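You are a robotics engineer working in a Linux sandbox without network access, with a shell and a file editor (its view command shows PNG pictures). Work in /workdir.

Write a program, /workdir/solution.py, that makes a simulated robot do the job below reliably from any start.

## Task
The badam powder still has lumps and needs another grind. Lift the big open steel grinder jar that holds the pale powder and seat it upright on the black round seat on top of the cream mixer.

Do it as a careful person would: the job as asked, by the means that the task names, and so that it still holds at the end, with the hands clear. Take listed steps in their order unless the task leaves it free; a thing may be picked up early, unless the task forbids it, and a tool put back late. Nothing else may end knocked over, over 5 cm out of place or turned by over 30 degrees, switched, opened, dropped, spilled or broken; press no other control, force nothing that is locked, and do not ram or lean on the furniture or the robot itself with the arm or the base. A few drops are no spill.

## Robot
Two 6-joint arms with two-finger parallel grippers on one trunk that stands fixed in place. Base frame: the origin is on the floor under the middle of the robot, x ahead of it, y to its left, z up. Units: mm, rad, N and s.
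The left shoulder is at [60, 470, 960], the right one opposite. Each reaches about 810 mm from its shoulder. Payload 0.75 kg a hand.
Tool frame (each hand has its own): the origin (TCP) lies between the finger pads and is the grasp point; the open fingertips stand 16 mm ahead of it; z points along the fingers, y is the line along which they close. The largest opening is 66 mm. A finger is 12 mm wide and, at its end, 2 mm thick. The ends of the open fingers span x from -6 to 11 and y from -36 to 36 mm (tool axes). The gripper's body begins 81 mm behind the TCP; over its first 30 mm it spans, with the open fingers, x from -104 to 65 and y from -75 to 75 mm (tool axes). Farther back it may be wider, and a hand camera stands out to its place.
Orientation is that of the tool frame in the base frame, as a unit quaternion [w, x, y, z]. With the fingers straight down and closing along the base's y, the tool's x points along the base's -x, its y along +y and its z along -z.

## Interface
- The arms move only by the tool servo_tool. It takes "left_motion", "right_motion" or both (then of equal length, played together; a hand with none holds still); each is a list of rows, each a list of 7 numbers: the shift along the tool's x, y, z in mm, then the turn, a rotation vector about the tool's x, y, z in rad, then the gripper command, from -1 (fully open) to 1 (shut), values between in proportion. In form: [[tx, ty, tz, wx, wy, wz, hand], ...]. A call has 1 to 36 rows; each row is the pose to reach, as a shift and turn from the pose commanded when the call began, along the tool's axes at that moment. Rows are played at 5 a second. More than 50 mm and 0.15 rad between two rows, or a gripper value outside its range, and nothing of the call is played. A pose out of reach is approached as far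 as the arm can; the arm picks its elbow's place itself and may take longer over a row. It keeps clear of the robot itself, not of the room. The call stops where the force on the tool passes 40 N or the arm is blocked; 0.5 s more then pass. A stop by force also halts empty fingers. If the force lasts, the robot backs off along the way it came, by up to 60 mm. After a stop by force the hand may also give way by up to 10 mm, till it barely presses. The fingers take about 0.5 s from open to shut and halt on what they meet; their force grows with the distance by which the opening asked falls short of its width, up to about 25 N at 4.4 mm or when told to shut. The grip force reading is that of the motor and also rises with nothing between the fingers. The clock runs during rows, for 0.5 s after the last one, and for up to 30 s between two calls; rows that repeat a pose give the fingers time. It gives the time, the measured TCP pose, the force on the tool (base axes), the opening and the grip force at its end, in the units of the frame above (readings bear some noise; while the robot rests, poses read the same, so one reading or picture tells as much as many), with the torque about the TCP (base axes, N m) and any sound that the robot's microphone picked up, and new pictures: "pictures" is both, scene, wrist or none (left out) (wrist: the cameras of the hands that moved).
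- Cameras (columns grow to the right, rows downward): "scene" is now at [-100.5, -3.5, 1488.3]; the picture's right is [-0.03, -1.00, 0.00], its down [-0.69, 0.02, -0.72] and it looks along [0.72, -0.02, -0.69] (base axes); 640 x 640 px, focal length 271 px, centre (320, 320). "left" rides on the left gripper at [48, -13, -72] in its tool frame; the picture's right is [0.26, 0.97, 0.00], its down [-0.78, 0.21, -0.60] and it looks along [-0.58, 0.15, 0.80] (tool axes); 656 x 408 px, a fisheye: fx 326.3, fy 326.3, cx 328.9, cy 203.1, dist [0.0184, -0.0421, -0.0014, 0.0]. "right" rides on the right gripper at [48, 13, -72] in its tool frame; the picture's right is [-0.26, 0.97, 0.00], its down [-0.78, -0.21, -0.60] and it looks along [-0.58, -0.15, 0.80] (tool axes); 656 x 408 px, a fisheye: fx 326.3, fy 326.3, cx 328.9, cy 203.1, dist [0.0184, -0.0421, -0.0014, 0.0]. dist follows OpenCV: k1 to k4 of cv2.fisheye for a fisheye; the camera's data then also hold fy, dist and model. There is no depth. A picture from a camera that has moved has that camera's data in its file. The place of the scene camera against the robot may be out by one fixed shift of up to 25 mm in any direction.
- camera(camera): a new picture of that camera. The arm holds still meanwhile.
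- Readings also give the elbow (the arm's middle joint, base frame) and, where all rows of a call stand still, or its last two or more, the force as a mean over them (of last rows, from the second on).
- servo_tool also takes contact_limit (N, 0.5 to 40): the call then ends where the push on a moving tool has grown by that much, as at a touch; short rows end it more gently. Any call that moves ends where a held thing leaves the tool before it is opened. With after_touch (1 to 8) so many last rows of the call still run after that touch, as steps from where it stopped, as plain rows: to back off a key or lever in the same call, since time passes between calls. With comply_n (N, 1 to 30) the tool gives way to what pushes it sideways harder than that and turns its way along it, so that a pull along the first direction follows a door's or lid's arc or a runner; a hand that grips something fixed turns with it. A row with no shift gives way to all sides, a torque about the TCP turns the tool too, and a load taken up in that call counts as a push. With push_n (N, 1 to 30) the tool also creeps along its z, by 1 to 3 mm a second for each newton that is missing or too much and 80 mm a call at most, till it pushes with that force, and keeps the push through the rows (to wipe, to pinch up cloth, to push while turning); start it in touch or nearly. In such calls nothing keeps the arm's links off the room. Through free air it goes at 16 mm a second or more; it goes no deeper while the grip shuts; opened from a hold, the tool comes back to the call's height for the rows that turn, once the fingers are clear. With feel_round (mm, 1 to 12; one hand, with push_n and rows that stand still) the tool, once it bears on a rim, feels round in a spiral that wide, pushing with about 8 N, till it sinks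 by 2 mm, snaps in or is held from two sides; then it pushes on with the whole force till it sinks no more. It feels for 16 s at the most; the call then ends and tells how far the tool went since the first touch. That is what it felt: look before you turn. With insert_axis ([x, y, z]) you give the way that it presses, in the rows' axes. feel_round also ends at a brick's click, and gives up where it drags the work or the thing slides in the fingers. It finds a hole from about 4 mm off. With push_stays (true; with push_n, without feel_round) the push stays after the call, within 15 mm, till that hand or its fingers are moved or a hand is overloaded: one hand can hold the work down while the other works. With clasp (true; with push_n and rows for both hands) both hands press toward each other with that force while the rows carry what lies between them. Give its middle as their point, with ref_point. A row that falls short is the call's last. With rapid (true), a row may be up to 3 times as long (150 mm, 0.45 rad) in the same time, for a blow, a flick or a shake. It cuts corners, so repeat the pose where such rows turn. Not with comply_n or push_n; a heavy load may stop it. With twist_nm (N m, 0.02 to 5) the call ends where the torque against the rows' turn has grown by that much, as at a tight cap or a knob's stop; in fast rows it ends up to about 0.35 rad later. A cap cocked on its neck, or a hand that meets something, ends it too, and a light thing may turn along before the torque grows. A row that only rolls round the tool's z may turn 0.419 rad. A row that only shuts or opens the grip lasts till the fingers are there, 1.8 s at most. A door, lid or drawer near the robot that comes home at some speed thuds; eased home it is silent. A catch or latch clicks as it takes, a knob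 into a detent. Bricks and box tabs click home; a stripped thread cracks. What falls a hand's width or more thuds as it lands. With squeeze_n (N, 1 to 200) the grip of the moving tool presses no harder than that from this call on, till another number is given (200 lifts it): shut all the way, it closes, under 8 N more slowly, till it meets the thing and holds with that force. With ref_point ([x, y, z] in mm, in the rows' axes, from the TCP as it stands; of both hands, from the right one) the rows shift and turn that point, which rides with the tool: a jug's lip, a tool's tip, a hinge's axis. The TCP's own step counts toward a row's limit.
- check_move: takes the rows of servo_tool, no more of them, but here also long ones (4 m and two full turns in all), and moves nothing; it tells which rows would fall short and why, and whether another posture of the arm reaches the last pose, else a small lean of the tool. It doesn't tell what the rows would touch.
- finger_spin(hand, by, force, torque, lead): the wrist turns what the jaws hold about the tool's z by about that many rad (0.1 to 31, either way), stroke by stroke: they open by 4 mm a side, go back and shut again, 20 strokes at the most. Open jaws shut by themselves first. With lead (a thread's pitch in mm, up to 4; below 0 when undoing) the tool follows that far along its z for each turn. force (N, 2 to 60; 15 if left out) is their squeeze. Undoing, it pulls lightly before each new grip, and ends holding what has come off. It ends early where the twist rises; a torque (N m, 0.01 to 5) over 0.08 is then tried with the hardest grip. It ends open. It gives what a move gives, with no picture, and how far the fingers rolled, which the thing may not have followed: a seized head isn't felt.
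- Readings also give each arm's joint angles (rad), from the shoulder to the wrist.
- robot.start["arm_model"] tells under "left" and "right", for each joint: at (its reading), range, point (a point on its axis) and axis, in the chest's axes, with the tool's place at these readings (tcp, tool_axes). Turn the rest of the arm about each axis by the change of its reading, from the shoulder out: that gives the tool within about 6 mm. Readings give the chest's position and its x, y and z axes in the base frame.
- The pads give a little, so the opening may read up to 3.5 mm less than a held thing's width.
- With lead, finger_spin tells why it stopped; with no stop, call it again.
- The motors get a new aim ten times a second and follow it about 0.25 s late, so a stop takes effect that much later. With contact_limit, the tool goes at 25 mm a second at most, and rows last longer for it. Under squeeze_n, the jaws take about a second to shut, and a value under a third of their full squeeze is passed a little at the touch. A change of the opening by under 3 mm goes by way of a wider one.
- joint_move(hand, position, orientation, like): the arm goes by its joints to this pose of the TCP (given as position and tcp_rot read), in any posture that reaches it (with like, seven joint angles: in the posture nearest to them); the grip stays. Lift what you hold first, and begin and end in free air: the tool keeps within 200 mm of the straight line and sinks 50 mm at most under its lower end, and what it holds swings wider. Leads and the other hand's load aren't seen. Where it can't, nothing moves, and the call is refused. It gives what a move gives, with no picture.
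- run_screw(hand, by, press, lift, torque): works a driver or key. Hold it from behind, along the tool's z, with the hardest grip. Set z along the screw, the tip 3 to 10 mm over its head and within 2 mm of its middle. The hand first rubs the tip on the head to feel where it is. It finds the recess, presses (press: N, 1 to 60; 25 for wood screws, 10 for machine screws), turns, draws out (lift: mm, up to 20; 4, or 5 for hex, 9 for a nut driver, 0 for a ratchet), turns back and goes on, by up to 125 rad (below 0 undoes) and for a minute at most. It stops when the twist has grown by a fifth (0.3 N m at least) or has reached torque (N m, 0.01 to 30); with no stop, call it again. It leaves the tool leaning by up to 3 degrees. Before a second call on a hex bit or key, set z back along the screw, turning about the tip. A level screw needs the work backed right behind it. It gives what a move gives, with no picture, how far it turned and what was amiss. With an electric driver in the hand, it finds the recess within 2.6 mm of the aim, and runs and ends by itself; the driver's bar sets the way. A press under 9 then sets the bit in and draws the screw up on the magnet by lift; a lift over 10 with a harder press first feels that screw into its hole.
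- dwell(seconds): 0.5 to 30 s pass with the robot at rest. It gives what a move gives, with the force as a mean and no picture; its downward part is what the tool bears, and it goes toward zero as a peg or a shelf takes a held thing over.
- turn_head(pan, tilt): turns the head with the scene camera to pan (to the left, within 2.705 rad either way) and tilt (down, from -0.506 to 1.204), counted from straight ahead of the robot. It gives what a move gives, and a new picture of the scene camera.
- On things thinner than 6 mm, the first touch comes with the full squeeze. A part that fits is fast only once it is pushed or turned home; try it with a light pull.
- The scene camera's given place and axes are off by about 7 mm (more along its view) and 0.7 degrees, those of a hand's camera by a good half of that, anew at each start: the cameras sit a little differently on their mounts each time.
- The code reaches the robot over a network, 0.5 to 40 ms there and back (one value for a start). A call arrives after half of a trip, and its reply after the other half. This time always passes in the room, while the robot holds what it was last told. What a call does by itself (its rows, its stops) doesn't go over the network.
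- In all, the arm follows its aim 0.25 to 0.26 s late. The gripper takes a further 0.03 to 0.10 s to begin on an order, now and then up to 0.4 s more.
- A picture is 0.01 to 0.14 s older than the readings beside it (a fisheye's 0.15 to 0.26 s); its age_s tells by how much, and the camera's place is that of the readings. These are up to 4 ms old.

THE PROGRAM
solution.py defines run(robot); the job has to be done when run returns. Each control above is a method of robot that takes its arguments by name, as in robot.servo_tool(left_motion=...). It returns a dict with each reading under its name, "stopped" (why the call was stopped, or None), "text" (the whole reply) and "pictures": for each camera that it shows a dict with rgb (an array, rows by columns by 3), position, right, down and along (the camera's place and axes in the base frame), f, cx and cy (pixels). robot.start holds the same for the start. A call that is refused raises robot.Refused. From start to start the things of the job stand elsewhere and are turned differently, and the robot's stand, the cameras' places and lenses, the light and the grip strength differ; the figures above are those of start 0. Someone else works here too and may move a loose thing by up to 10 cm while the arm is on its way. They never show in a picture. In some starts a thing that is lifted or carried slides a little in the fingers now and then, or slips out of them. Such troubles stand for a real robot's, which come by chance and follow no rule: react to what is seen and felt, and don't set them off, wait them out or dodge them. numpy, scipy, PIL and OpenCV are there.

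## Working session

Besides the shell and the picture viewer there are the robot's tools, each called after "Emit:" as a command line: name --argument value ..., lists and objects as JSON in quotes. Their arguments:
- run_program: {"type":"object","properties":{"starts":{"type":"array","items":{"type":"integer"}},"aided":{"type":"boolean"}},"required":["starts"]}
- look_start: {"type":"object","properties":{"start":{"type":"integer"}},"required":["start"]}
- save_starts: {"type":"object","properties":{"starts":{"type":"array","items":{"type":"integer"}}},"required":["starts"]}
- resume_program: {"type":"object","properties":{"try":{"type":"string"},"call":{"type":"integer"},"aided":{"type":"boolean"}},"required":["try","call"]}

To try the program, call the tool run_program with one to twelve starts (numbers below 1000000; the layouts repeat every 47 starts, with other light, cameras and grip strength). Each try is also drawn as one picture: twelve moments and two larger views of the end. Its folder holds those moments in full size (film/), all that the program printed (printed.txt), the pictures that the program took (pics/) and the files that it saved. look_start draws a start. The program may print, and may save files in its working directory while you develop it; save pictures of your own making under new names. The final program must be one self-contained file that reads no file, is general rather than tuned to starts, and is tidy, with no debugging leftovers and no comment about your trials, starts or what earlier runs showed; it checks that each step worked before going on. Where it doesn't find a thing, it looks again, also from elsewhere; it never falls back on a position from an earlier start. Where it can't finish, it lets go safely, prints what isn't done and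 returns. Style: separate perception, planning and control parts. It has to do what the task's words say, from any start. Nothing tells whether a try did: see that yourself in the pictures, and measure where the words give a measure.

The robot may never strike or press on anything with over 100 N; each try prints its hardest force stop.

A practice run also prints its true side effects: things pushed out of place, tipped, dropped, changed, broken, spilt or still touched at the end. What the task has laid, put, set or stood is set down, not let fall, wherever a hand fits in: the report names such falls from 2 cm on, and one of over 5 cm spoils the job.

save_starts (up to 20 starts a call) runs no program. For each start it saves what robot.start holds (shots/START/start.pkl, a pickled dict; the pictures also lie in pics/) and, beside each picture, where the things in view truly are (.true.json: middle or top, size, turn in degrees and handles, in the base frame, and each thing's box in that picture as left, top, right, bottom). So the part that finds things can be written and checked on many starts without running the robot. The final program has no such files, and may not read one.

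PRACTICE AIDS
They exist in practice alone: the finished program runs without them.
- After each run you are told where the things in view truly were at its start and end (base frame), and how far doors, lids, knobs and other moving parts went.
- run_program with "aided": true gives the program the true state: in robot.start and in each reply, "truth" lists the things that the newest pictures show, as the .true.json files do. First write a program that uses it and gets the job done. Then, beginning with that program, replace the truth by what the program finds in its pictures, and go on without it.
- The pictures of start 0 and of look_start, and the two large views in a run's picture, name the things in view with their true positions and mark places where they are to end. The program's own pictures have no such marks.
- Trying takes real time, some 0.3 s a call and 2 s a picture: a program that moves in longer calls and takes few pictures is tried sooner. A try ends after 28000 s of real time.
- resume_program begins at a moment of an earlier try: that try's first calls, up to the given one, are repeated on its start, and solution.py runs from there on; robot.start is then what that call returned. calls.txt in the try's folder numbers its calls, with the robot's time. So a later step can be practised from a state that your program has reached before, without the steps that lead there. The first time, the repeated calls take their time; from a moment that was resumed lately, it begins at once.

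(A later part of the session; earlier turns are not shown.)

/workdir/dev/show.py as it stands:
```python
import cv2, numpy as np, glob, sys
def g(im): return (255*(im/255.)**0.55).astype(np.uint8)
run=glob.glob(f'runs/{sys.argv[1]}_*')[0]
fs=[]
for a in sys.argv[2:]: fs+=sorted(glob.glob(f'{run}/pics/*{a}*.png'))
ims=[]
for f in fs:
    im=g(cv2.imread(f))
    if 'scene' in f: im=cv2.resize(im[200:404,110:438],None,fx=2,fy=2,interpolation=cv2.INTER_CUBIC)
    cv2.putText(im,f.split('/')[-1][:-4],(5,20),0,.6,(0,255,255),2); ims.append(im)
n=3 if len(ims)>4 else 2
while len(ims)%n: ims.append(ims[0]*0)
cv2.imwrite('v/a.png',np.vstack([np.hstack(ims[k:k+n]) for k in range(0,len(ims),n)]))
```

Emit:
run_program --starts '[0]' --aided true

```text
start 0: the program ran to its end; ended at 63 s after 33 calls; force stops 0; side effects: jar is still touched; picture: runs/010_start0/film.png
truly, at the start (base frame, mm): big grinder jar middle [484.0, -57.0, 833.0], turned -60.0 degrees; mixer jar seat top [580.0, 220.0, 910.0], turned 90.0 degrees; mixer motor coupler middle [580.0, 220.0, 932.0], turned to -0.0 degrees (shut 0.0, open 360.0); mixer grinder middle [582.0, 220.0, 847.0], turned 90.0 degrees; flour sieve middle [415.0, -285.0, 784.0], turned 90.0 degrees
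truly, at the end (base frame, mm): big grinder jar middle [584.0, 195.0, 1018.0], turned -52.0 degrees; big grinder jar lid pin middle [622.0, 140.0, 1085.0], slid to -0.0 (shut 0.0, open 3.0); mixer motor coupler middle [580.0, 220.0, 932.0], turned to -0.0 degrees (shut 0.0, open 360.0); mixer grinder middle [582.0, 220.0, 847.0], turned 90.0 degrees; flour sieve middle [415.0, -285.0, 784.0], turned 90.0 degrees; small grinder jar lid middle [780.0, 444.0, 884.0], turned 125.0 degrees; mixer grinder cord middle [501.0, 468.0, 784.0]; mixer grinder plug middle [550.0, 608.0, 930.0], turned 0.0 degrees; socket switch middle [650.0, 610.0, 930.0], turned to 9.0 degrees (shut -9.0, open 9.0); dial middle [830.0, 275.0, 808.0], turned to 0.0 degrees (shut 0.0, open 355.0); small grinder jar middle [778.0, 447.0, 815.0], turned 125.0 degrees; kitchen timer middle [830.0, 275.0, 777.0], turned 80.0 degrees; steel milk jug middle [416.0, -441.0, 828.0], turned -120.0 degrees; big grinder jar lid middle [829.0, 96.0, 780.0], turned 110.0 degrees
truly, parts that move: mixer motor coupler turns from 0 (shut) to 360 (open) degrees: -0 at the start, -0 to -0 on the way, -0 at the end; big grinder jar lid pin slides from 0 (shut) to 3 (open) mm: -0 at the start, -0 to -0 on the way, -0 at the end; mixer seat pin slides from 0 (shut) to 3 (open) mm: -0 at the start, -0 to -0 on the way, -0 at the end; socket switch turns from -9 (shut) to 9 (open) degrees: 9 at the start, 9 to 9 on the way, 9 at the end; dial turns from 0 (shut) to 355 (open) degrees: 0 at the start, 0 to 0 on the way, 0 at the end
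7 -0.197  1.25   1.124] lead [  5 -30 -16 -10  -4  16] Fr,t,z [ -0.5  -0.5 -11.6] [0.57, 0.21, 0.02] p [ 492.2  297.1 1078. ] r 465 
      err [-0.9  0.4 -3. ] [-0.2  0.4 -0.2] eq [  3   1 -10 -10   6   7]
   JAR  [ 516.181  237.969 1020.   ] [531.0, 216.0, 1020.0] yaw -56.0 tilt 1 [944.0, 1096.0] [[580.0, 144.0, 1047.0]] [-0.0]
shoulder up q [ 0.456  0.061  1.424 -0.187  1.244  1.115] lead [  6 -31 -13 -10  -5  18] Fr,t,z [13.7 -2.4  0.5] [0.83, 0.7, 0.11] p [ 485.3  300.4 1102.2] r 458 
   JAR  [ 512.181  239.969 1049.   ] [527.0, 218.0, 1049.0] yaw -56.0 tilt 3 [969.0, 1128.0] [[573.0, 147.0, 1081.0]] [-0.0]
out q [ 0.457  0.223  1.264 -0.194  1.293  1.115] lead [  7 -30 -11 -10  -9  15] Fr,t,z [ -9.1   0.  -14.9] [0.49, 0.02, -0.02] p [ 519.3  285.2 1080.6] r 495 
      err [-0.9  1.5 -0.4] [-0.4  0.3 -0.1] eq [  6   5  -5 -10   1   7]
   JAR  [ 544.685  227.882 1014.   ] [561.0, 207.0, 1014.0] yaw -52.0 tilt 3 [935.0, 1093.0] [[614.0, 138.0, 1039.0]] [-0.0]
shoulder up q [ 0.457  0.162  1.269 -0.187  1.288  1.115] lead [  1 -32 -11  -7  -6   9] Fr,t,z [13.1 -1.6 -0.3] [0.81, 0.71, 0.15] p [ 511.4  287.5 1109.6] r 487 
   JAR  [ 540.685  227.882 1049.   ] [557.0, 207.0, 1049.0] yaw -52.0 tilt 3 [971.0, 1126.0] [[608.0, 139.0, 1079.0]] [-0.0]
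out q [ 0.459  0.321  1.117 -0.194  1.344  1.103] lead [  5 -26 -18  -7 -11  16] Fr,t,z [-13.    1.3 -19.6] [0.44, -0.09, -0.03] p [ 541.5  273.5 1081.8] r 520 
      err [-3.   1.5  0.8] [-0.2  0.3 -0.2] eq [  3  12 -13  -7  -1   7]
   JAR  [ 566.685  216.882 1015.   ] [583.0, 196.0, 1015.0] yaw -52.0 tilt 3 [936.0, 1095.0] [[636.0, 126.0, 1039.0]] [-0.0]
 q [ 0.752  0.358  1.169  0.213  1.108 -0.428] lead [ 6 -8  0 -6 -2  3] Fr,t,z [ 2.  -1.1  0.6] [-0.12, 0.28, 0.08] p [ 441.1  -62.1 1062.3] r 558 
      err [ 1.1 -2.1 12.3] [ 1.1 -0.8 -0.1] eq [ 6 16  9 -6 -2  3]
IK short 4.639806057153041
 q [ 0.777  0.686  0.363  0.127  1.799 -0.302] lead [   4  137 -334    0  168   17] Fr,t,z [25.6 -1.2  9.7] [-0.36, 0.21, -0.07] p [ 437.6  -64.8 1114. ] r 554 
      err [ -2.4  -4.8 -16. ] [-1.2  1.8 -0.5] eq [   4  166 -328    0  168   17]
 q [ 0.74   0.372  1.553  0.602  0.517 -0.819] lead [  1  -5   3 -17  -4   9] Fr,t,z [6.2 0.6 0. ] [0.09, -0.31, -0.16] p [450.8 -37.6 977.3] r 583 
      err [ 0.8  2.4 17.3] [ 1.6 -0.9  0.1] eq [  1  21  12 -17  -4   9]
array([ 0.464,  0.295,  1.099, -0.201,  1.333,  1.119]) array([ 0.001,  0.008,  0.011, -0.   , -0.006,  0.009]) array([ 0.741,  0.367,  1.556,  0.585,  0.513, -0.81 ])
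```

```bash
cd /workdir; cat runs/010*/printed.txt | cut -c1-200 | sed 's/  */ /g' | head -38; python3 dev/show.py 010 00[1-9]_ 0[1-9]?_; tail -1 runs/010*/calls.txt
```

```text
 q [ 0.513 -0.276 1.716 0.012 1.681 -0.356] lead [ 16 4 -6 -12 6 11] Fr,t,z [ 5. -1.1 2.9] [0.04, 0.12, 0.02] p [ 300.4 -331.6 1104.5] r 277 
 err [ 0.4 -1.6 4.5] [ 1.2 -0.7 -0.2] eq [ 16 15 1 -12 6 11]
look q [ 1.1 0.632 0.845 -0.33 1.504 1.372] lead [ 3 -12 1 3 -3 5] Fr,t,z [-3.7 1.1 -2.5] [0.05, 0.14, 0.0] p [ 369.5 5.2 1008.5] r 558 
 err [ 2. 1.7 12.5] [-1. -0.8 -0. ] eq [ 3 17 8 3 -3 5]
above q [ 0.944 0.763 0.766 -0.302 1.401 1.239] lead [ -1 -12 8 -3 -7 3] Fr,t,z [-20.3 2.6 -6. ] [-0.24, -0.28, -0.07] p [454.6 25.5 962.1] r 594 
 err [ 0.2 -1.3 16.1] [-1.2 -0.8 -0.2] eq [-1 19 15 -3 -7 3]
above q [ 0.942 0.778 0.782 -0.304 1.393 1.243] lead [ 0 -14 2 -2 -4 2] Fr,t,z [15.8 -2.1 4.9] [0.23, 0.31, 0.09] p [454.5 26.5 948.2] r 593 
 err [ 0.1 -0.3 2.2] [-0.3 -0.1 0. ] eq [ 1 4 -1 -1 1 -1]
down q [ 0.942 0.806 0.925 -0.321 1.232 1.304] lead [ 0 -17 12 0 -13 -2] Fr,t,z [-10.4 2.2 -3.1] [-0.31, -0.18, -0.09] p [454.7 26.8 889.2] r 593 
 err [ 0.3 -0. 3.2] [-0.1 -0.2 0.4] eq [ 1 2 9 2 -8 -5]
down q [ 0.944 0.806 0.935 -0.319 1.223 1.302] lead [ -1 -15 8 -1 -10 -4] Fr,t,z [ 7.7 -1. 1.5] [0.21, 0.01, 0.08] p [454.2 26.7 886.3] r 593 
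 err [-0.2 -0.1 0.3] [-0.1 0.1 0. ] eq [-1 2 -1 0 1 -3]
 JAR grip [460.811 -38.797 833. ] [469.0, -64.0, 833.0] yaw -72.0 tilt 0 [760.0, 906.0] [[496.0, -146.0, 862.0]] [-0.0]
drag q [ 0.871 0.269 1.866 -0.389 0.817 1.391] lead [ -1 -6 7 -1 5 -10] Fr,t,z [ 9.9 -0.5 3.3] [0.11, 0.5, 0.14] p [381.8 173.3 886.1] r 438 
 err [ 0.1 -2.6 0.1] [-0.9 -0.4 0.1] eq [-1 1 -3 -1 16 -9]
 JAR [387.372 107.056 833. ] [396.0, 82.0, 833.0] yaw -71.0 tilt 0 [760.0, 906.0] [[424.0, 1.0, 862.0]] [-0.0]
lift q [ 0.871 0.208 1.82 -0.349 0.939 1.311] lead [ -1 -25 -13 -5 -6 13] Fr,t,z [ -3.1 -0. -11.9] [0.18, -0.06, -0.07] p [378.4 178.1 920.8] r 432 
 err [-3.3 2.2 -5.2] [ 0.6 0.6 -0.7] eq [ -1 -1 -16 -5 7 14]
 JAR [378.589 118.713 858. ] [385.0, 93.0, 858.0] yaw -76.0 tilt 7 [772.0, 943.0] [[406.0, 6.0, 876.0]] [-0.0]
level q [ 0.836 0.143 1.927 -0.304 0.745 1.307] lead [ 0 -29 -5 -6 -9 21] Fr,t,z [ 4.4 -1.8 -10. ] [0.62, 0.0, 0.0] p [380. 176.6 921.4] r 434 
 err [-1.7 0.7 -4.6] [ 0.6 0.4 -1. ] eq [ 0 -6 -7 -5 5 22]
 JAR [380.49 109.921 869. ] [386.0, 84.0, 869.0] yaw -78.0 tilt 1 [793.0, 944.0] [[403.0, -1.0, 897.0]] [-0.0]
rise q [ 0.834 0.028 1.543 -0.222 1.23 1.159] lead [ 2 -30 -8 0 -8 13] Fr,t,z [ 9.6 -1.6 -3.8] [0.81, 0.4, 0.04] p [ 382.5 176. 1074.8] r 436 
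 err [ 0.8 0.1 -6.2] [ 0.8 0.3 -0.7] eq [ 2 -9 -8 1 7 14]
rise q [ 0.838 0.019 1.541 -0.222 1.234 1.173] lead [ -1 -28 -12 1 -7 8] Fr,t,z [ 5.3 -1.1 -7. ] [0.63, 0.12, 0.02] p [ 380.6 176. 1078.5] r 435 
 err [-1.1 0.1 -2.5] [ 0.3 0.1 -0.2] eq [-2 0 -6 1 3 0]
 JAR [ 384.141 110.597 1020. ] [391.0, 85.0, 1020.0] yaw -75.0 tilt 2 [943.0, 1097.0] [[413.0, 1.0, 1047.0]] [-0.0]
 q [ 0.649 0.045 1.614 0.288 1.012 -0.583] lead [ 8 -2 -4 -13 -6 11] Fr,t,z [-3. -0.2 -2.3] [-0.17, 0.09, 0.05] p [ 399.7 -151.8 1059.2] r 466 
 err [-0.3 -1.8 9.2] [ 1. -0.5 0.1] eq [ 8 17 5 -13 -6 11]
out q [ 0.461 0.016 1.545 -0.197 1.225 1.129] lead [ 6 -26 -14 -13 -6 18] Fr,t,z [ -2.9 0.2 -10.5] [0.57, 0.59, 0.02] p [ 465. 310.1 1078.5] r 435 
 err [-1.1 0.4 -2.5] [-0.4 0.5 -0.3] eq [ 5 1 -8 -12 4 10]
 JAR [ 489.181 251.969 1021. ] [504.0, 230.0, 1021.0] yaw -56.0 tilt 1 [945.0, 1096.0] [[553.0, 158.0, 1048.0]] [-0.0]
shoulder up q [ 0.459 -0.044 1.546 -0.188 1.222 1.122] lead [ 3 -26 -7 -9 -8 16] Fr,t,z [ 1.9 -0.3 -8.4] [0.34, 0.01, -0.08] p [ 457.8 312.8 1103.4] r 428 
 JAR [ 485.181 251.969 1050. ] [500.0, 230.0, 1050.0] yaw -56.0 tilt 3 [970.0, 1130.0] [[546.0, 159.0, 1082.0]] [-0.0]
out q [ 0.461 0.119 1.417 -0.197 1.25 1.124] lead [ 5 -30 -16 -10 -4 16] Fr,t,z [ -0.5 -0.5 -11.6] [0.57, 0.21, 0.02] p [ 492.2 297.1 1078. ] r 465 
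 err [-0.9 0.4 -3. ] [-0.2 0.4 -0.2] eq [ 3 1 -10 -10 6 7]
 JAR [ 516.181 237.969 1020. ] [531.0, 216.0, 1020.0] yaw -56.0 tilt 1 [944.0, 1096.0] [[580.0, 144.0, 1047.0]] [-0.0]
shoulder up q [ 0.456 0.061 1.424 -0.187 1.244 1.115] lead [ 6 -31 -13 -10 -5 18] Fr,t,z [13.7 -2.4 0.5] [0.83, 0.7, 0.11] p [ 485.3 300.4 1102.2] r 458 
33 62.6 s camera
```

View /workdir/v/a.png

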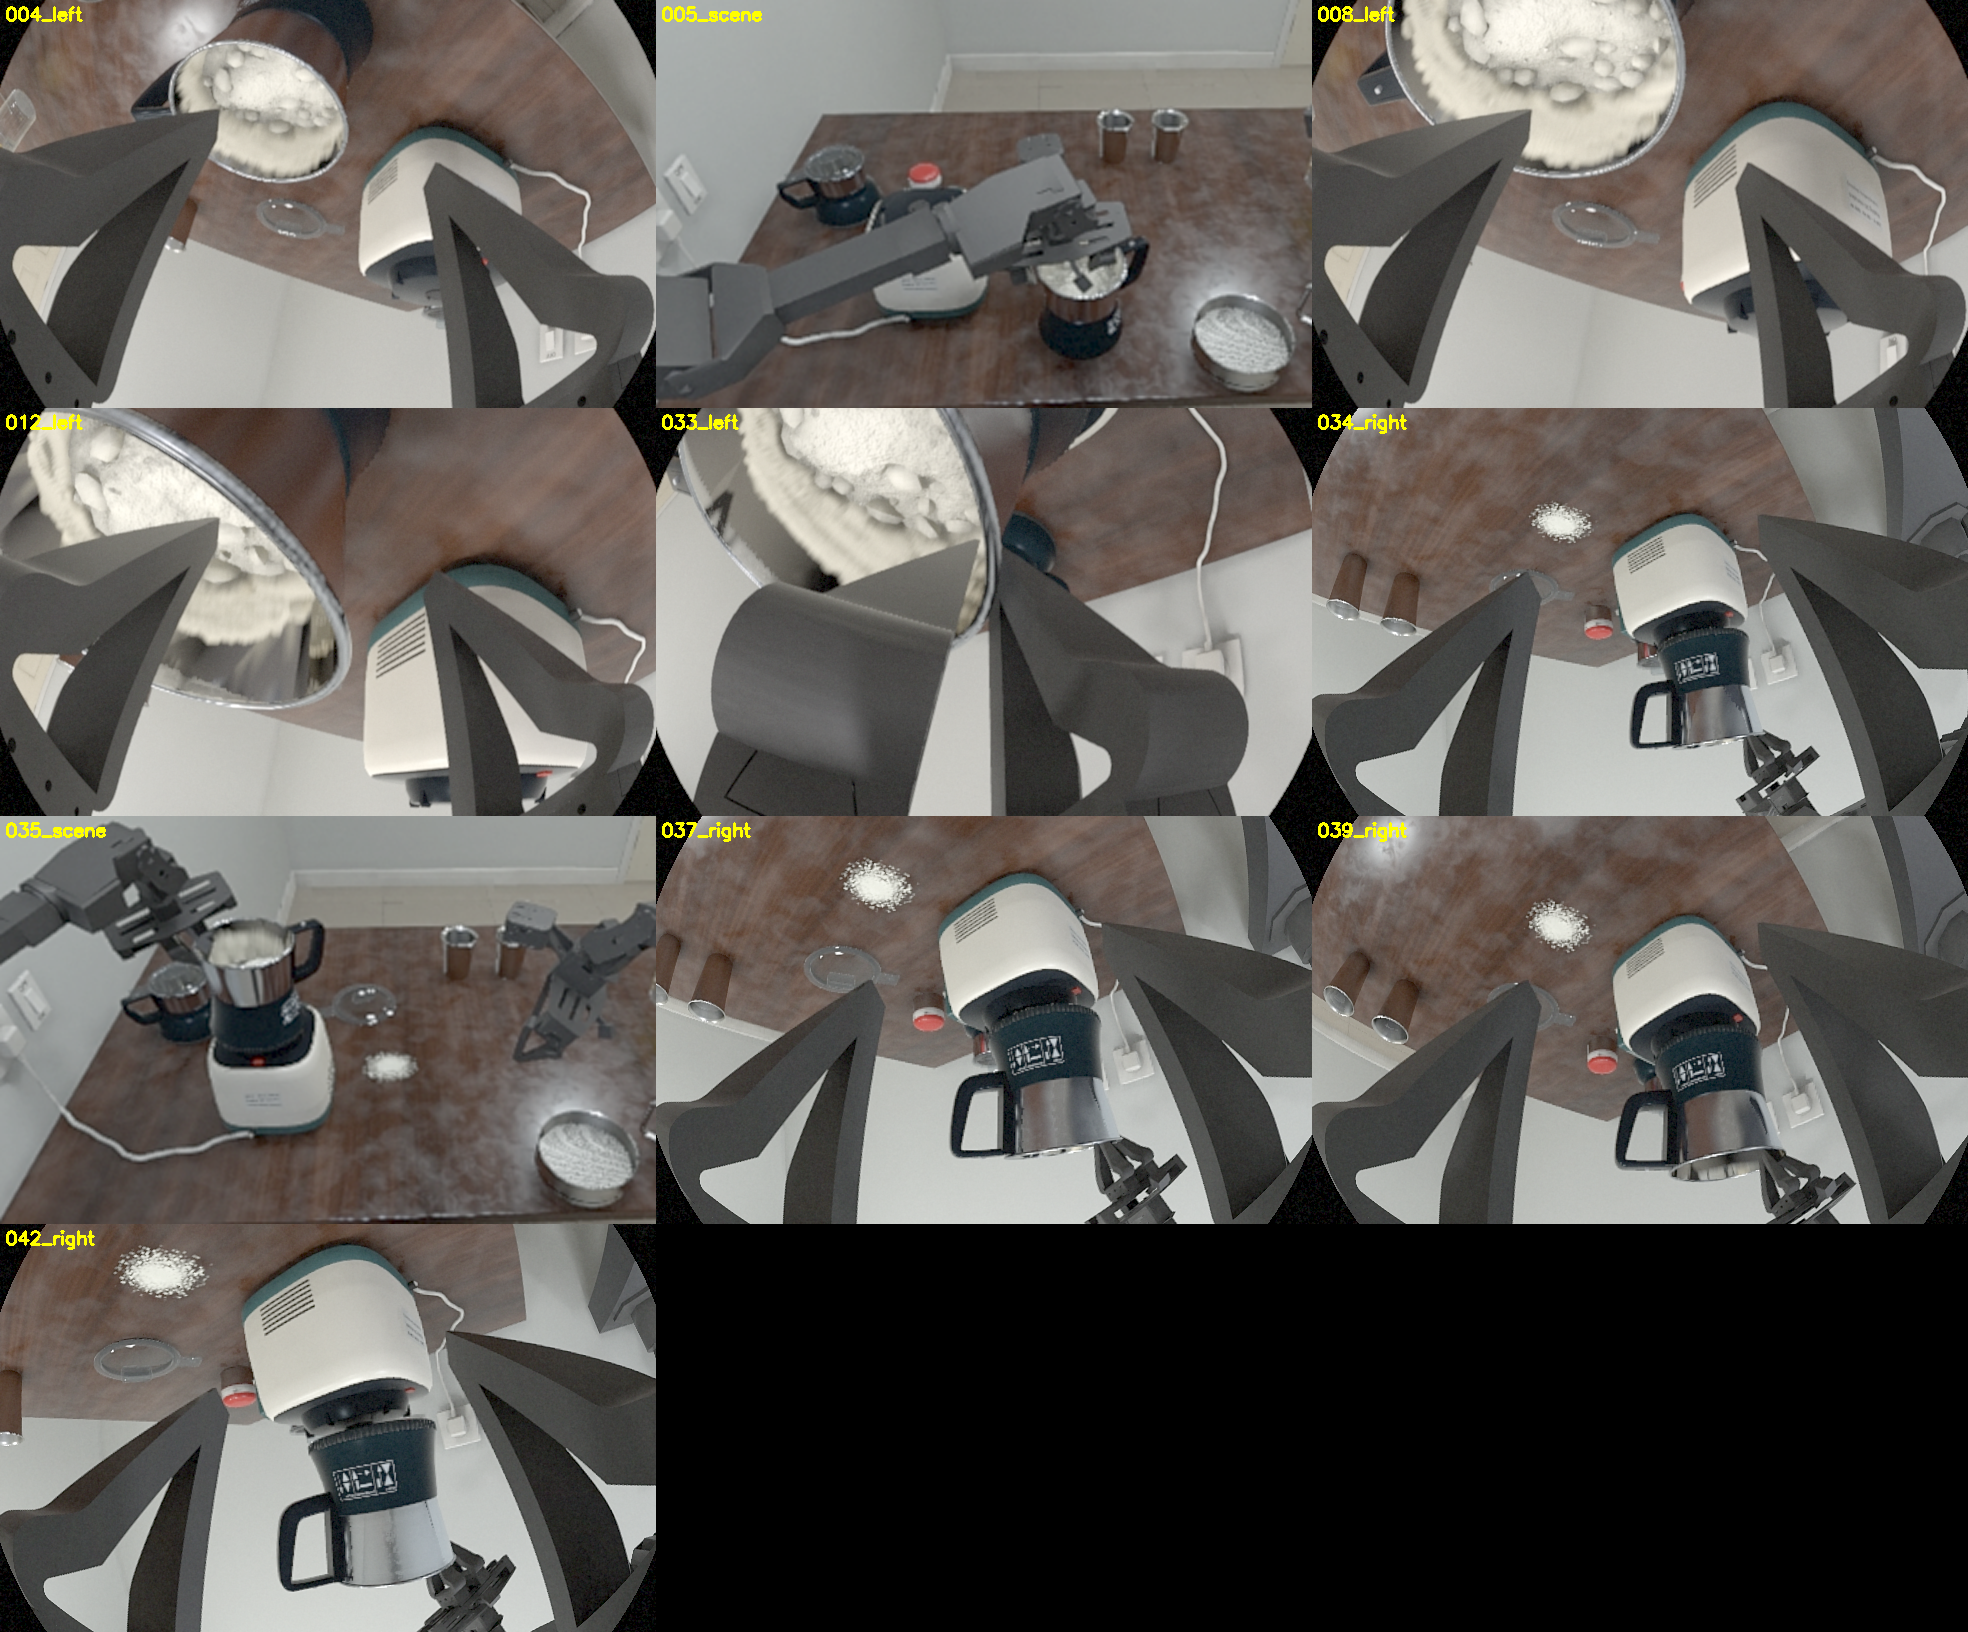

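```bash
cd /workdir; ls; ls dev runs; cat dev/lib0.py; cat dev/e8.py; cat dev/cam.py; cat dev/show.py
```

```text
dev
pics
runs
shots
solution.py
start0
v
dev:
a4.py
cam.py
e1.py
e2.py
e3.py
e4.py
e5.py
e6.py
e7.py
e8.py
fit1.py
lib0.py
mont.py
show.py

runs:
002_start0
003_start0
004_start0
005_start0
006_start0
007_start0
008_start0
009_start0
010_start0
import numpy as np, cv2, pickle, time
from scipy.spatial.transform import Rotation as Rot
np.set_printoptions(precision=3,suppress=True,linewidth=200)
def qR(q): return Rot.from_quat([q[1],q[2],q[3],q[0]]).as_matrix()
def Rq(R):
    q=Rot.from_matrix(R).as_quat(); return [float(q[3]),float(q[0]),float(q[1]),float(q[2])]
def rv(v): return Rot.from_rotvec(v).as_matrix()
def logR(R): return Rot.from_matrix(R).as_rotvec()
DOWN=np.diag([-1.,1,-1])
def toolR(yaw,lean,roll=0):
    "yaw: heading; lean: from straight down toward the heading"
    return rv([0,0,np.radians(yaw)])@rv([0,-np.radians(lean),0])@DOWN@rv([0,0,np.radians(roll)])
class Arm:
    def __init__(s,robot,hand,st):
        s.r=robot;s.h=hand;s.st=st;s.g=-1.
    def pose(s):
        d=s.st['last']; return np.array(d[s.h+'_position']),qR(d[s.h+'_tcp_rot'])
    def call(s,rows,**kw):
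        kw.setdefault('pictures','none')
        d=s.r.servo_tool(**{s.h+'_motion':[[float(x) for x in r] for r in rows]},**kw)
        s.st['last']={**s.st['last'],**d}
        return d
    def move(s,p,R,step=30,astep=0.1,g=None,**kw):
        if g is not None: s.g=g
        while True:
            p0,R0=s.pose()
            t=R0.T@(np.array(p,float)-p0); w=logR(R0.T@R)
            n=int(max(1,np.ceil(np.linalg.norm(t)/step),np.ceil(np.linalg.norm(w)/astep)))
            rows=[[*(t*k/n),*(w*k/n),s.g] for k in range(1,min(n,35)+1)]
            d=s.call(rows+[rows[-1]],**kw)
            if n<=35 or d['stopped']: break
        p1,R1=s.pose()
        print(s.h,'move',np.array(p),'err',p1-p,np.degrees(logR(R1@R.T)),'F',d[s.h+'_wrist_force'],d[s.h+'_wrist_torque'],'w',d[s.h+'_grip_width'],d['stopped'],'t',d['time'])
        return d
def U(a): return np.array([np.cos(np.radians(a)),np.sin(np.radians(a)),0])
def jar(d):
    for t in d['truth']:
        if t['name']=='big grinder jar': return t
def axis(t): return np.array(t['centre'])-26.5*U(t['yaw'])
def pj(d,tag=''):
    t=jar(d)
    if t: print('   JAR',tag,axis(t),t['centre'],'yaw',t['yaw'],'tilt',t['tilt'],t['foot_top_z'],t['handles'],[x['now'] for x in d['truth'] if x['name']=='mixer seat pin'])
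class Kin:
    def __init__(s,start,hand):
        m=start['arm_model'][hand]; s.idx=[i for i,r in enumerate(m['range']) if r[1]>r[0]]
        C=np.array(start['chest axes']).T; o=np.array(start['chest position'])
        s.q0=np.array(m['at'])[s.idx]; s.rng=np.array(m['range'])[s.idx]
        s.pt=np.array(m['point'])[s.idx]@C.T+o; s.ax=np.array(m['axis'])[s.idx]@C.T; s.ax/=np.linalg.norm(s.ax,axis=1)[:,None]
        s.tcp=C@m['tcp']+o; u,_,v=np.linalg.svd(C@np.array(m['tool_axes']).T); s.R0=u@v
    def fk(s,q,jac=False):
        R=np.eye(3);t=np.zeros(3);A=[];P=[]
        for a,p,d in zip(s.ax,s.pt,np.array(q)-s.q0):
            A.append(R@a);P.append(R@p+t)
            r=rv(a*d); t=t+R@(p-r@p); R=R@r
        p=R@s.tcp+t
        if jac: return p,R@s.R0,np.vstack([np.cross(A,p-np.array(P)).T,np.array(A).T])
        return p,R@s.R0
    def ik(s,p,R,q):
        q=np.array(q,float); W=np.array([1,1,1,200,200,200.])
        for _ in range(100):
            p1,R1,J=s.fk(q,True); e=np.r_[p-p1,logR(R@R1.T)]*W; J=J*W[:,None]
            dq=np.linalg.solve(J.T@J+25*np.eye(6),J.T@e); dq*=min(1,.3/(np.abs(dq).max()+1e-9))
            q=np.clip(q+dq,s.rng[:,0],s.rng[:,1])
            if np.abs(dq).max()<1e-5: break
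        return q,np.linalg.norm(e)
class JArm(Arm):
    def __init__(s,robot,hand,st):
        super().__init__(robot,hand,st); s.K=Kin(robot.start,hand); s.qc=s.q()
    def q(s): return np.array(s.st['last'][s.h+'_joint angles'])[s.K.idx]
    def jm(s,p,R):
        d=s.r.joint_move(hand=s.h,position=[float(x) for x in p],orientation=Rq(R)); s.st['last']={**s.st['last'],**d}
        s.qc,e=s.K.ik(np.array(p,float),R,s.q()); s.rep(d,'jm'); return d
    def rep(s,d,tag):
        F=np.array(d.get(s.h+'_mean force',d[s.h+'_wrist_force'])); p,R=s.pose(); u=p[:2]-s.K.pt[1][:2]; r=np.linalg.norm(u); u/=r
        print(tag,'q',s.q(),'lead',((s.qc-s.q())*1000).round().astype(int),'Fr,t,z',np.array([F[:2]@u,u[0]*F[1]-u[1]*F[0],F[2]]).round(1),d[s.h+'_wrist_torque'],'p',p,'r',round(r),(d['stopped'] or '')[:60])
    def path(s,qs,tag='',hold=3,**kw):
        p0,R0=s.K.fk(s.qc); rows=[]
        for q in qs:
            p,R=s.K.fk(q); rows.append([*(R0.T@(p-p0)),*logR(R0.T@R),s.g])
        d=s.call(rows+[rows[-1]]*hold,**kw); s.qc=np.array(qs[-1])
        if d['stopped'] and 'measured' in d['stopped']: s.qc=s.q()
        s.rep(d,tag); return d
    def go(s,qc,tag='',step=0.03,**kw):
        n=min(33,int(np.ceil(np.abs(qc-s.qc).max()/step))+1)
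        return s.path([s.qc+(qc-s.qc)*k/n for k in range(1,n+1)],tag,**kw)
    def lin(s,p,R,tag='',step=20,astep=0.06,**kw):
        p0,R0=s.K.fk(s.qc); w=logR(R0.T@R); p=np.array(p,float)
        n=min(33,int(max(1,np.ceil(np.linalg.norm(p-p0)/step),np.ceil(np.linalg.norm(w)/astep))))
        q=s.qc; qs=[]
        for k in range(1,n+1):
            q,e=s.K.ik(p0+(p-p0)*k/n,R0@rv(w*k/n),q); qs.append(q)
        if e>1: print('IK short',e)
        return s.path(qs,tag,**kw)
class CArm(JArm):
    "sag and friction compensated"
    def __init__(s,*a):
        super().__init__(*a); s.load=0.; s.trim=np.zeros(6)
    def lead(s,q,sg,load=None):
        load=s.load if load is None else load
        p,R,J=s.K.fk(q,True); w=p-200*R[:,2]
        rt=-J[2,1]; re=rt+J[2,2]; rw=rt+J[2,4]*np.cos(q[3])
        g=np.zeros(6)
        g[1]=-(0.035*re+0.04*rw+0.0051*load*rt)/1000
        g[2]=-(0.022*(rt-re)+0.0028*load*(rt-re))/1000
        g[4]=0.007*load*J[2,4]/1000
        f=np.array([.002,.0095+.37*abs(g[1]),.004,.003,.003,.003])
        return g+sg*f+s.trim
    def follow(s,qs,tag,load=None,relax=True,hold=2,**kw):
        l0=s.load; l1=l0 if load is None else load
        at=s.q(); cs=[]; sg=np.zeros(6)
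            ahead=qs[min(k+2,len(qs)-1)]-at
            sg=np.where(np.abs(ahead)>0.002,np.sign(ahead),sg*(k>=len(qs)-2))
            at=np.where(sg*(q-at)>0,q,at)
            cs.append(q+s.lead(q,sg,l0+(l1-l0)*min(1,(k+1)/4)))
        s.load=l1
        cs+=[cs[-1]]*hold
        if relax: cs+=[qs[-1]+s.lead(qs[-1],0*sg)]
        out=[];prev=s.qc
        for c in cs:
            p0,R0=s.K.fk(prev);p1,R1=s.K.fk(c); n=int(max(np.linalg.norm(p1-p0)/45,np.linalg.norm(logR(R0.T@R1))/.14))+1
            out+=[prev+(c-prev)*k/n for k in range(1,n+1)]; prev=c
        for k in range(0,len(out),34):
            d=s.path(out[k:k+34],tag,hold=1,**kw)
            if d['stopped']: break
        return d
    def to(s,p,R,tag='',step=20,astep=0.06,fix=0,**kw):
        p=np.array(p,float)
        for it in range(fix+1):
            q=s.q(); p0,R0=s.K.fk(q); w=logR(R0.T@R)
            n=int(max(1,np.ceil(np.linalg.norm(p-p0)/step),np.ceil(np.linalg.norm(w)/astep))); qs=[]
            for k in range(1,n+1):
                q,e=s.K.ik(p0+(p-p0)*k/n,R0@rv(w*k/n),q); qs.append(q)
            if e>1: print('IK short',e)
            d=s.follow(qs,tag,**kw); p1,R1=s.pose(); eq=q-s.q()
            print('      err',(p1-p).round(1),np.degrees(logR(R1@R.T)).round(1),'eq',(eq*1000).round().astype(int))
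            if d['stopped'] or (np.linalg.norm(p1-p)<1.5 and np.linalg.norm(logR(R1@R.T))<0.01): break
            if it<fix: s.trim+=0.7*eq
        return d
    def grip(s,g,**kw):
        s.g=g; return s.call([[0,0,0,0,0,0,g]]*5,**kw)
Z=np.array([0,0,1.])
def pinch(A,th,sg,lean,roll,z):
    u=U(th); p=np.array([A[0],A[1],z])+63*u
    return p,rv(np.cross(Z,u)*np.radians(roll))@toolR(th+90*sg,lean)
def foot(t):
    "foot centre and up vector from truth (approx)"
    c=np.array(t['centre']);h=np.array(t['handles'][0]); return c,h
def run(robot):
    st={'last':dict(robot.start)}
    L=CArm(robot,'left',st);Rr=CArm(robot,'right',st)
    T={t['name']:t for t in robot.start['truth']}
    S=np.array(T['mixer jar seat']['top']);J=axis(T['big grinder jar'])
    Rr.to([300,-330,1100],toolR(50,0))
    th=105;sg=-1;lean=20;z=904-18
    p,R=pinch(J,th,sg,lean,4,z)
    L.to(p-90*U(th-90)+[0,0,110],R,'look'); robot.camera(camera='left'); robot.camera(camera='scene')
    L.to(p+[0,0,60],R,'above',fix=1); robot.camera(camera='left')
    d=L.to(p,R,'down',step=10,fix=1); robot.camera(camera='left')
    d=L.grip(1); pj(d,'grip')
    A=S+[-182,-105,0]
    p,R=pinch(A,th,sg,lean,4,z)
    d=L.to(p,R,'drag',step=10); pj(d)
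    d=L.to(p+[0,0,40],R,'lift',step=8,load=8.3); pj(d)
    p,R=pinch(A,th,sg,lean,13,z+40)
    d=L.to(p,R,'level',astep=.03); pj(d)
    d=L.to(p+[0,0,155],R,'rise',step=12,fix=1); pj(d)
    v=S[:2]-[60,470]; r=np.linalg.norm(v); h=np.degrees(np.arctan2(v[1],v[0]))
    Rr.to([400,-150,1050],toolR(65,30))
    for rr in (490,520,550,r):
        p,R=pinch(np.array([60,470,0])+rr*U(h),h+150,sg,lean,13,z+195)
        d=L.to(p,R,'out',step=10); pj(d)
        if rr<r:
            d=L.follow([L.q()+[0,-0.02*k,0,0,0,0] for k in (1,2,3)],'shoulder up'); pj(d)
    robot.camera(camera='left');robot.camera(camera='right');robot.camera(camera='scene')
    for p,R in (([440,-60,1050],toolR(65,30)),([440,-60,1130],toolR(65,20)),([450,-40,960],toolR(65,45))):
        Rr.to(p,R);robot.camera(camera='right')
    print(repr(L.qc),repr(L.trim),repr(Rr.qc))
import numpy as np, cv2, json
from scipy.spatial.transform import Rotation as Rot
np.set_printoptions(precision=3,suppress=True,linewidth=200)
def load(f):
    f=f.replace('.png','')
    d=json.load(open(f+'.json')); d['rgb']=cv2.imread(f+'.png')[...,::-1].copy(); return d
def gam(im,g=0.55): return (255*(im/255.)**g).astype(np.uint8)
class Cam:
    def __init__(s,d):
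        s.rgb=d['rgb']; s.p=np.array(d['position'],float)
        R=np.array([d['right'],d['down'],d['along']],float).T
        u,_,v=np.linalg.svd(R); s.R=u@v
        s.f=d['f']; s.c=np.array([d['cx'],d['cy']]); s.k=d.get('dist')
    def pc(s,X):
        X=np.asarray(X,float)
        if s.k is None: return X[...,:2]/X[...,2:]*s.f+s.c
        r=np.hypot(X[...,0],X[...,1])+1e-9; t=np.arctan2(r,X[...,2]); k=s.k
        td=t*(1+k[0]*t**2+k[1]*t**4+k[2]*t**6+k[3]*t**8)
        return X[...,:2]*(td/r)[...,None]*s.f+s.c
    def proj(s,P): return s.pc((np.asarray(P,float)-s.p)@s.R)
    def rayc(s,uv):
        m=(np.asarray(uv,float)-s.c)/s.f
        if s.k is None:
            v=np.concatenate([m,np.ones_like(m[...,:1])],-1); return v/np.linalg.norm(v,axis=-1,keepdims=True)
        td=np.linalg.norm(m,axis=-1)+1e-9; t=td.copy(); k=s.k
        for _ in range(20): t=td/(1+k[0]*t**2+k[1]*t**4+k[2]*t**6+k[3]*t**8)
        return np.concatenate([m*(np.sin(t)/td)[...,None],np.cos(t)[...,None]],-1)
    def ray(s,uv): return s.rayc(uv)@s.R.T
    def onz(s,uv,z):
        r=s.ray(uv); return s.p+r*((z-s.p[2])/r[...,2:])
def zoom(f,box,k,out,g=0.5,grid=20,pts=None):
    im=gam(cv2.imread(f),g)[box[1]:box[3],box[0]:box[2]]
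    im=cv2.resize(im,None,fx=k,fy=k,interpolation=cv2.INTER_CUBIC)
    for x in range((box[0]//grid+1)*grid,box[2],grid):
        X=int((x-box[0]+.5)*k); cv2.line(im,(X,0),(X,8),(0,255,255)); cv2.putText(im,str(x),(X-12,20),0,.4,(0,255,255))
    for y in range((box[1]//grid+1)*grid,box[3],grid):
        Y=int((y-box[1]+.5)*k); cv2.line(im,(0,Y),(8,Y),(0,255,255)); cv2.putText(im,str(y),(10,Y+4),0,.4,(0,255,255))
    if pts is not None:
        for p in pts: cv2.circle(im,(int((p[0]-box[0]+.5)*k),int((p[1]-box[1]+.5)*k)),1,(0,255,0),-1)
    if out: cv2.imwrite(out,im)
    return im
import cv2, numpy as np, glob, sys
def g(im): return (255*(im/255.)**0.55).astype(np.uint8)
run=glob.glob(f'runs/{sys.argv[1]}_*')[0]
fs=[]
for a in sys.argv[2:]: fs+=sorted(glob.glob(f'{run}/pics/*{a}*.png'))
ims=[]
for f in fs:
    im=g(cv2.imread(f))
    if 'scene' in f: im=cv2.resize(im[200:404,110:438],None,fx=2,fy=2,interpolation=cv2.INTER_CUBIC)
    cv2.putText(im,f.split('/')[-1][:-4],(5,20),0,.6,(0,255,255),2); ims.append(im)
n=3 if len(ims)>4 else 2
while len(ims)%n: ims.append(ims[0]*0)
cv2.imwrite('v/a.png',np.vstack([np.hstack(ims[k:k+n]) for k in range(0,len(ims),n)]))
```

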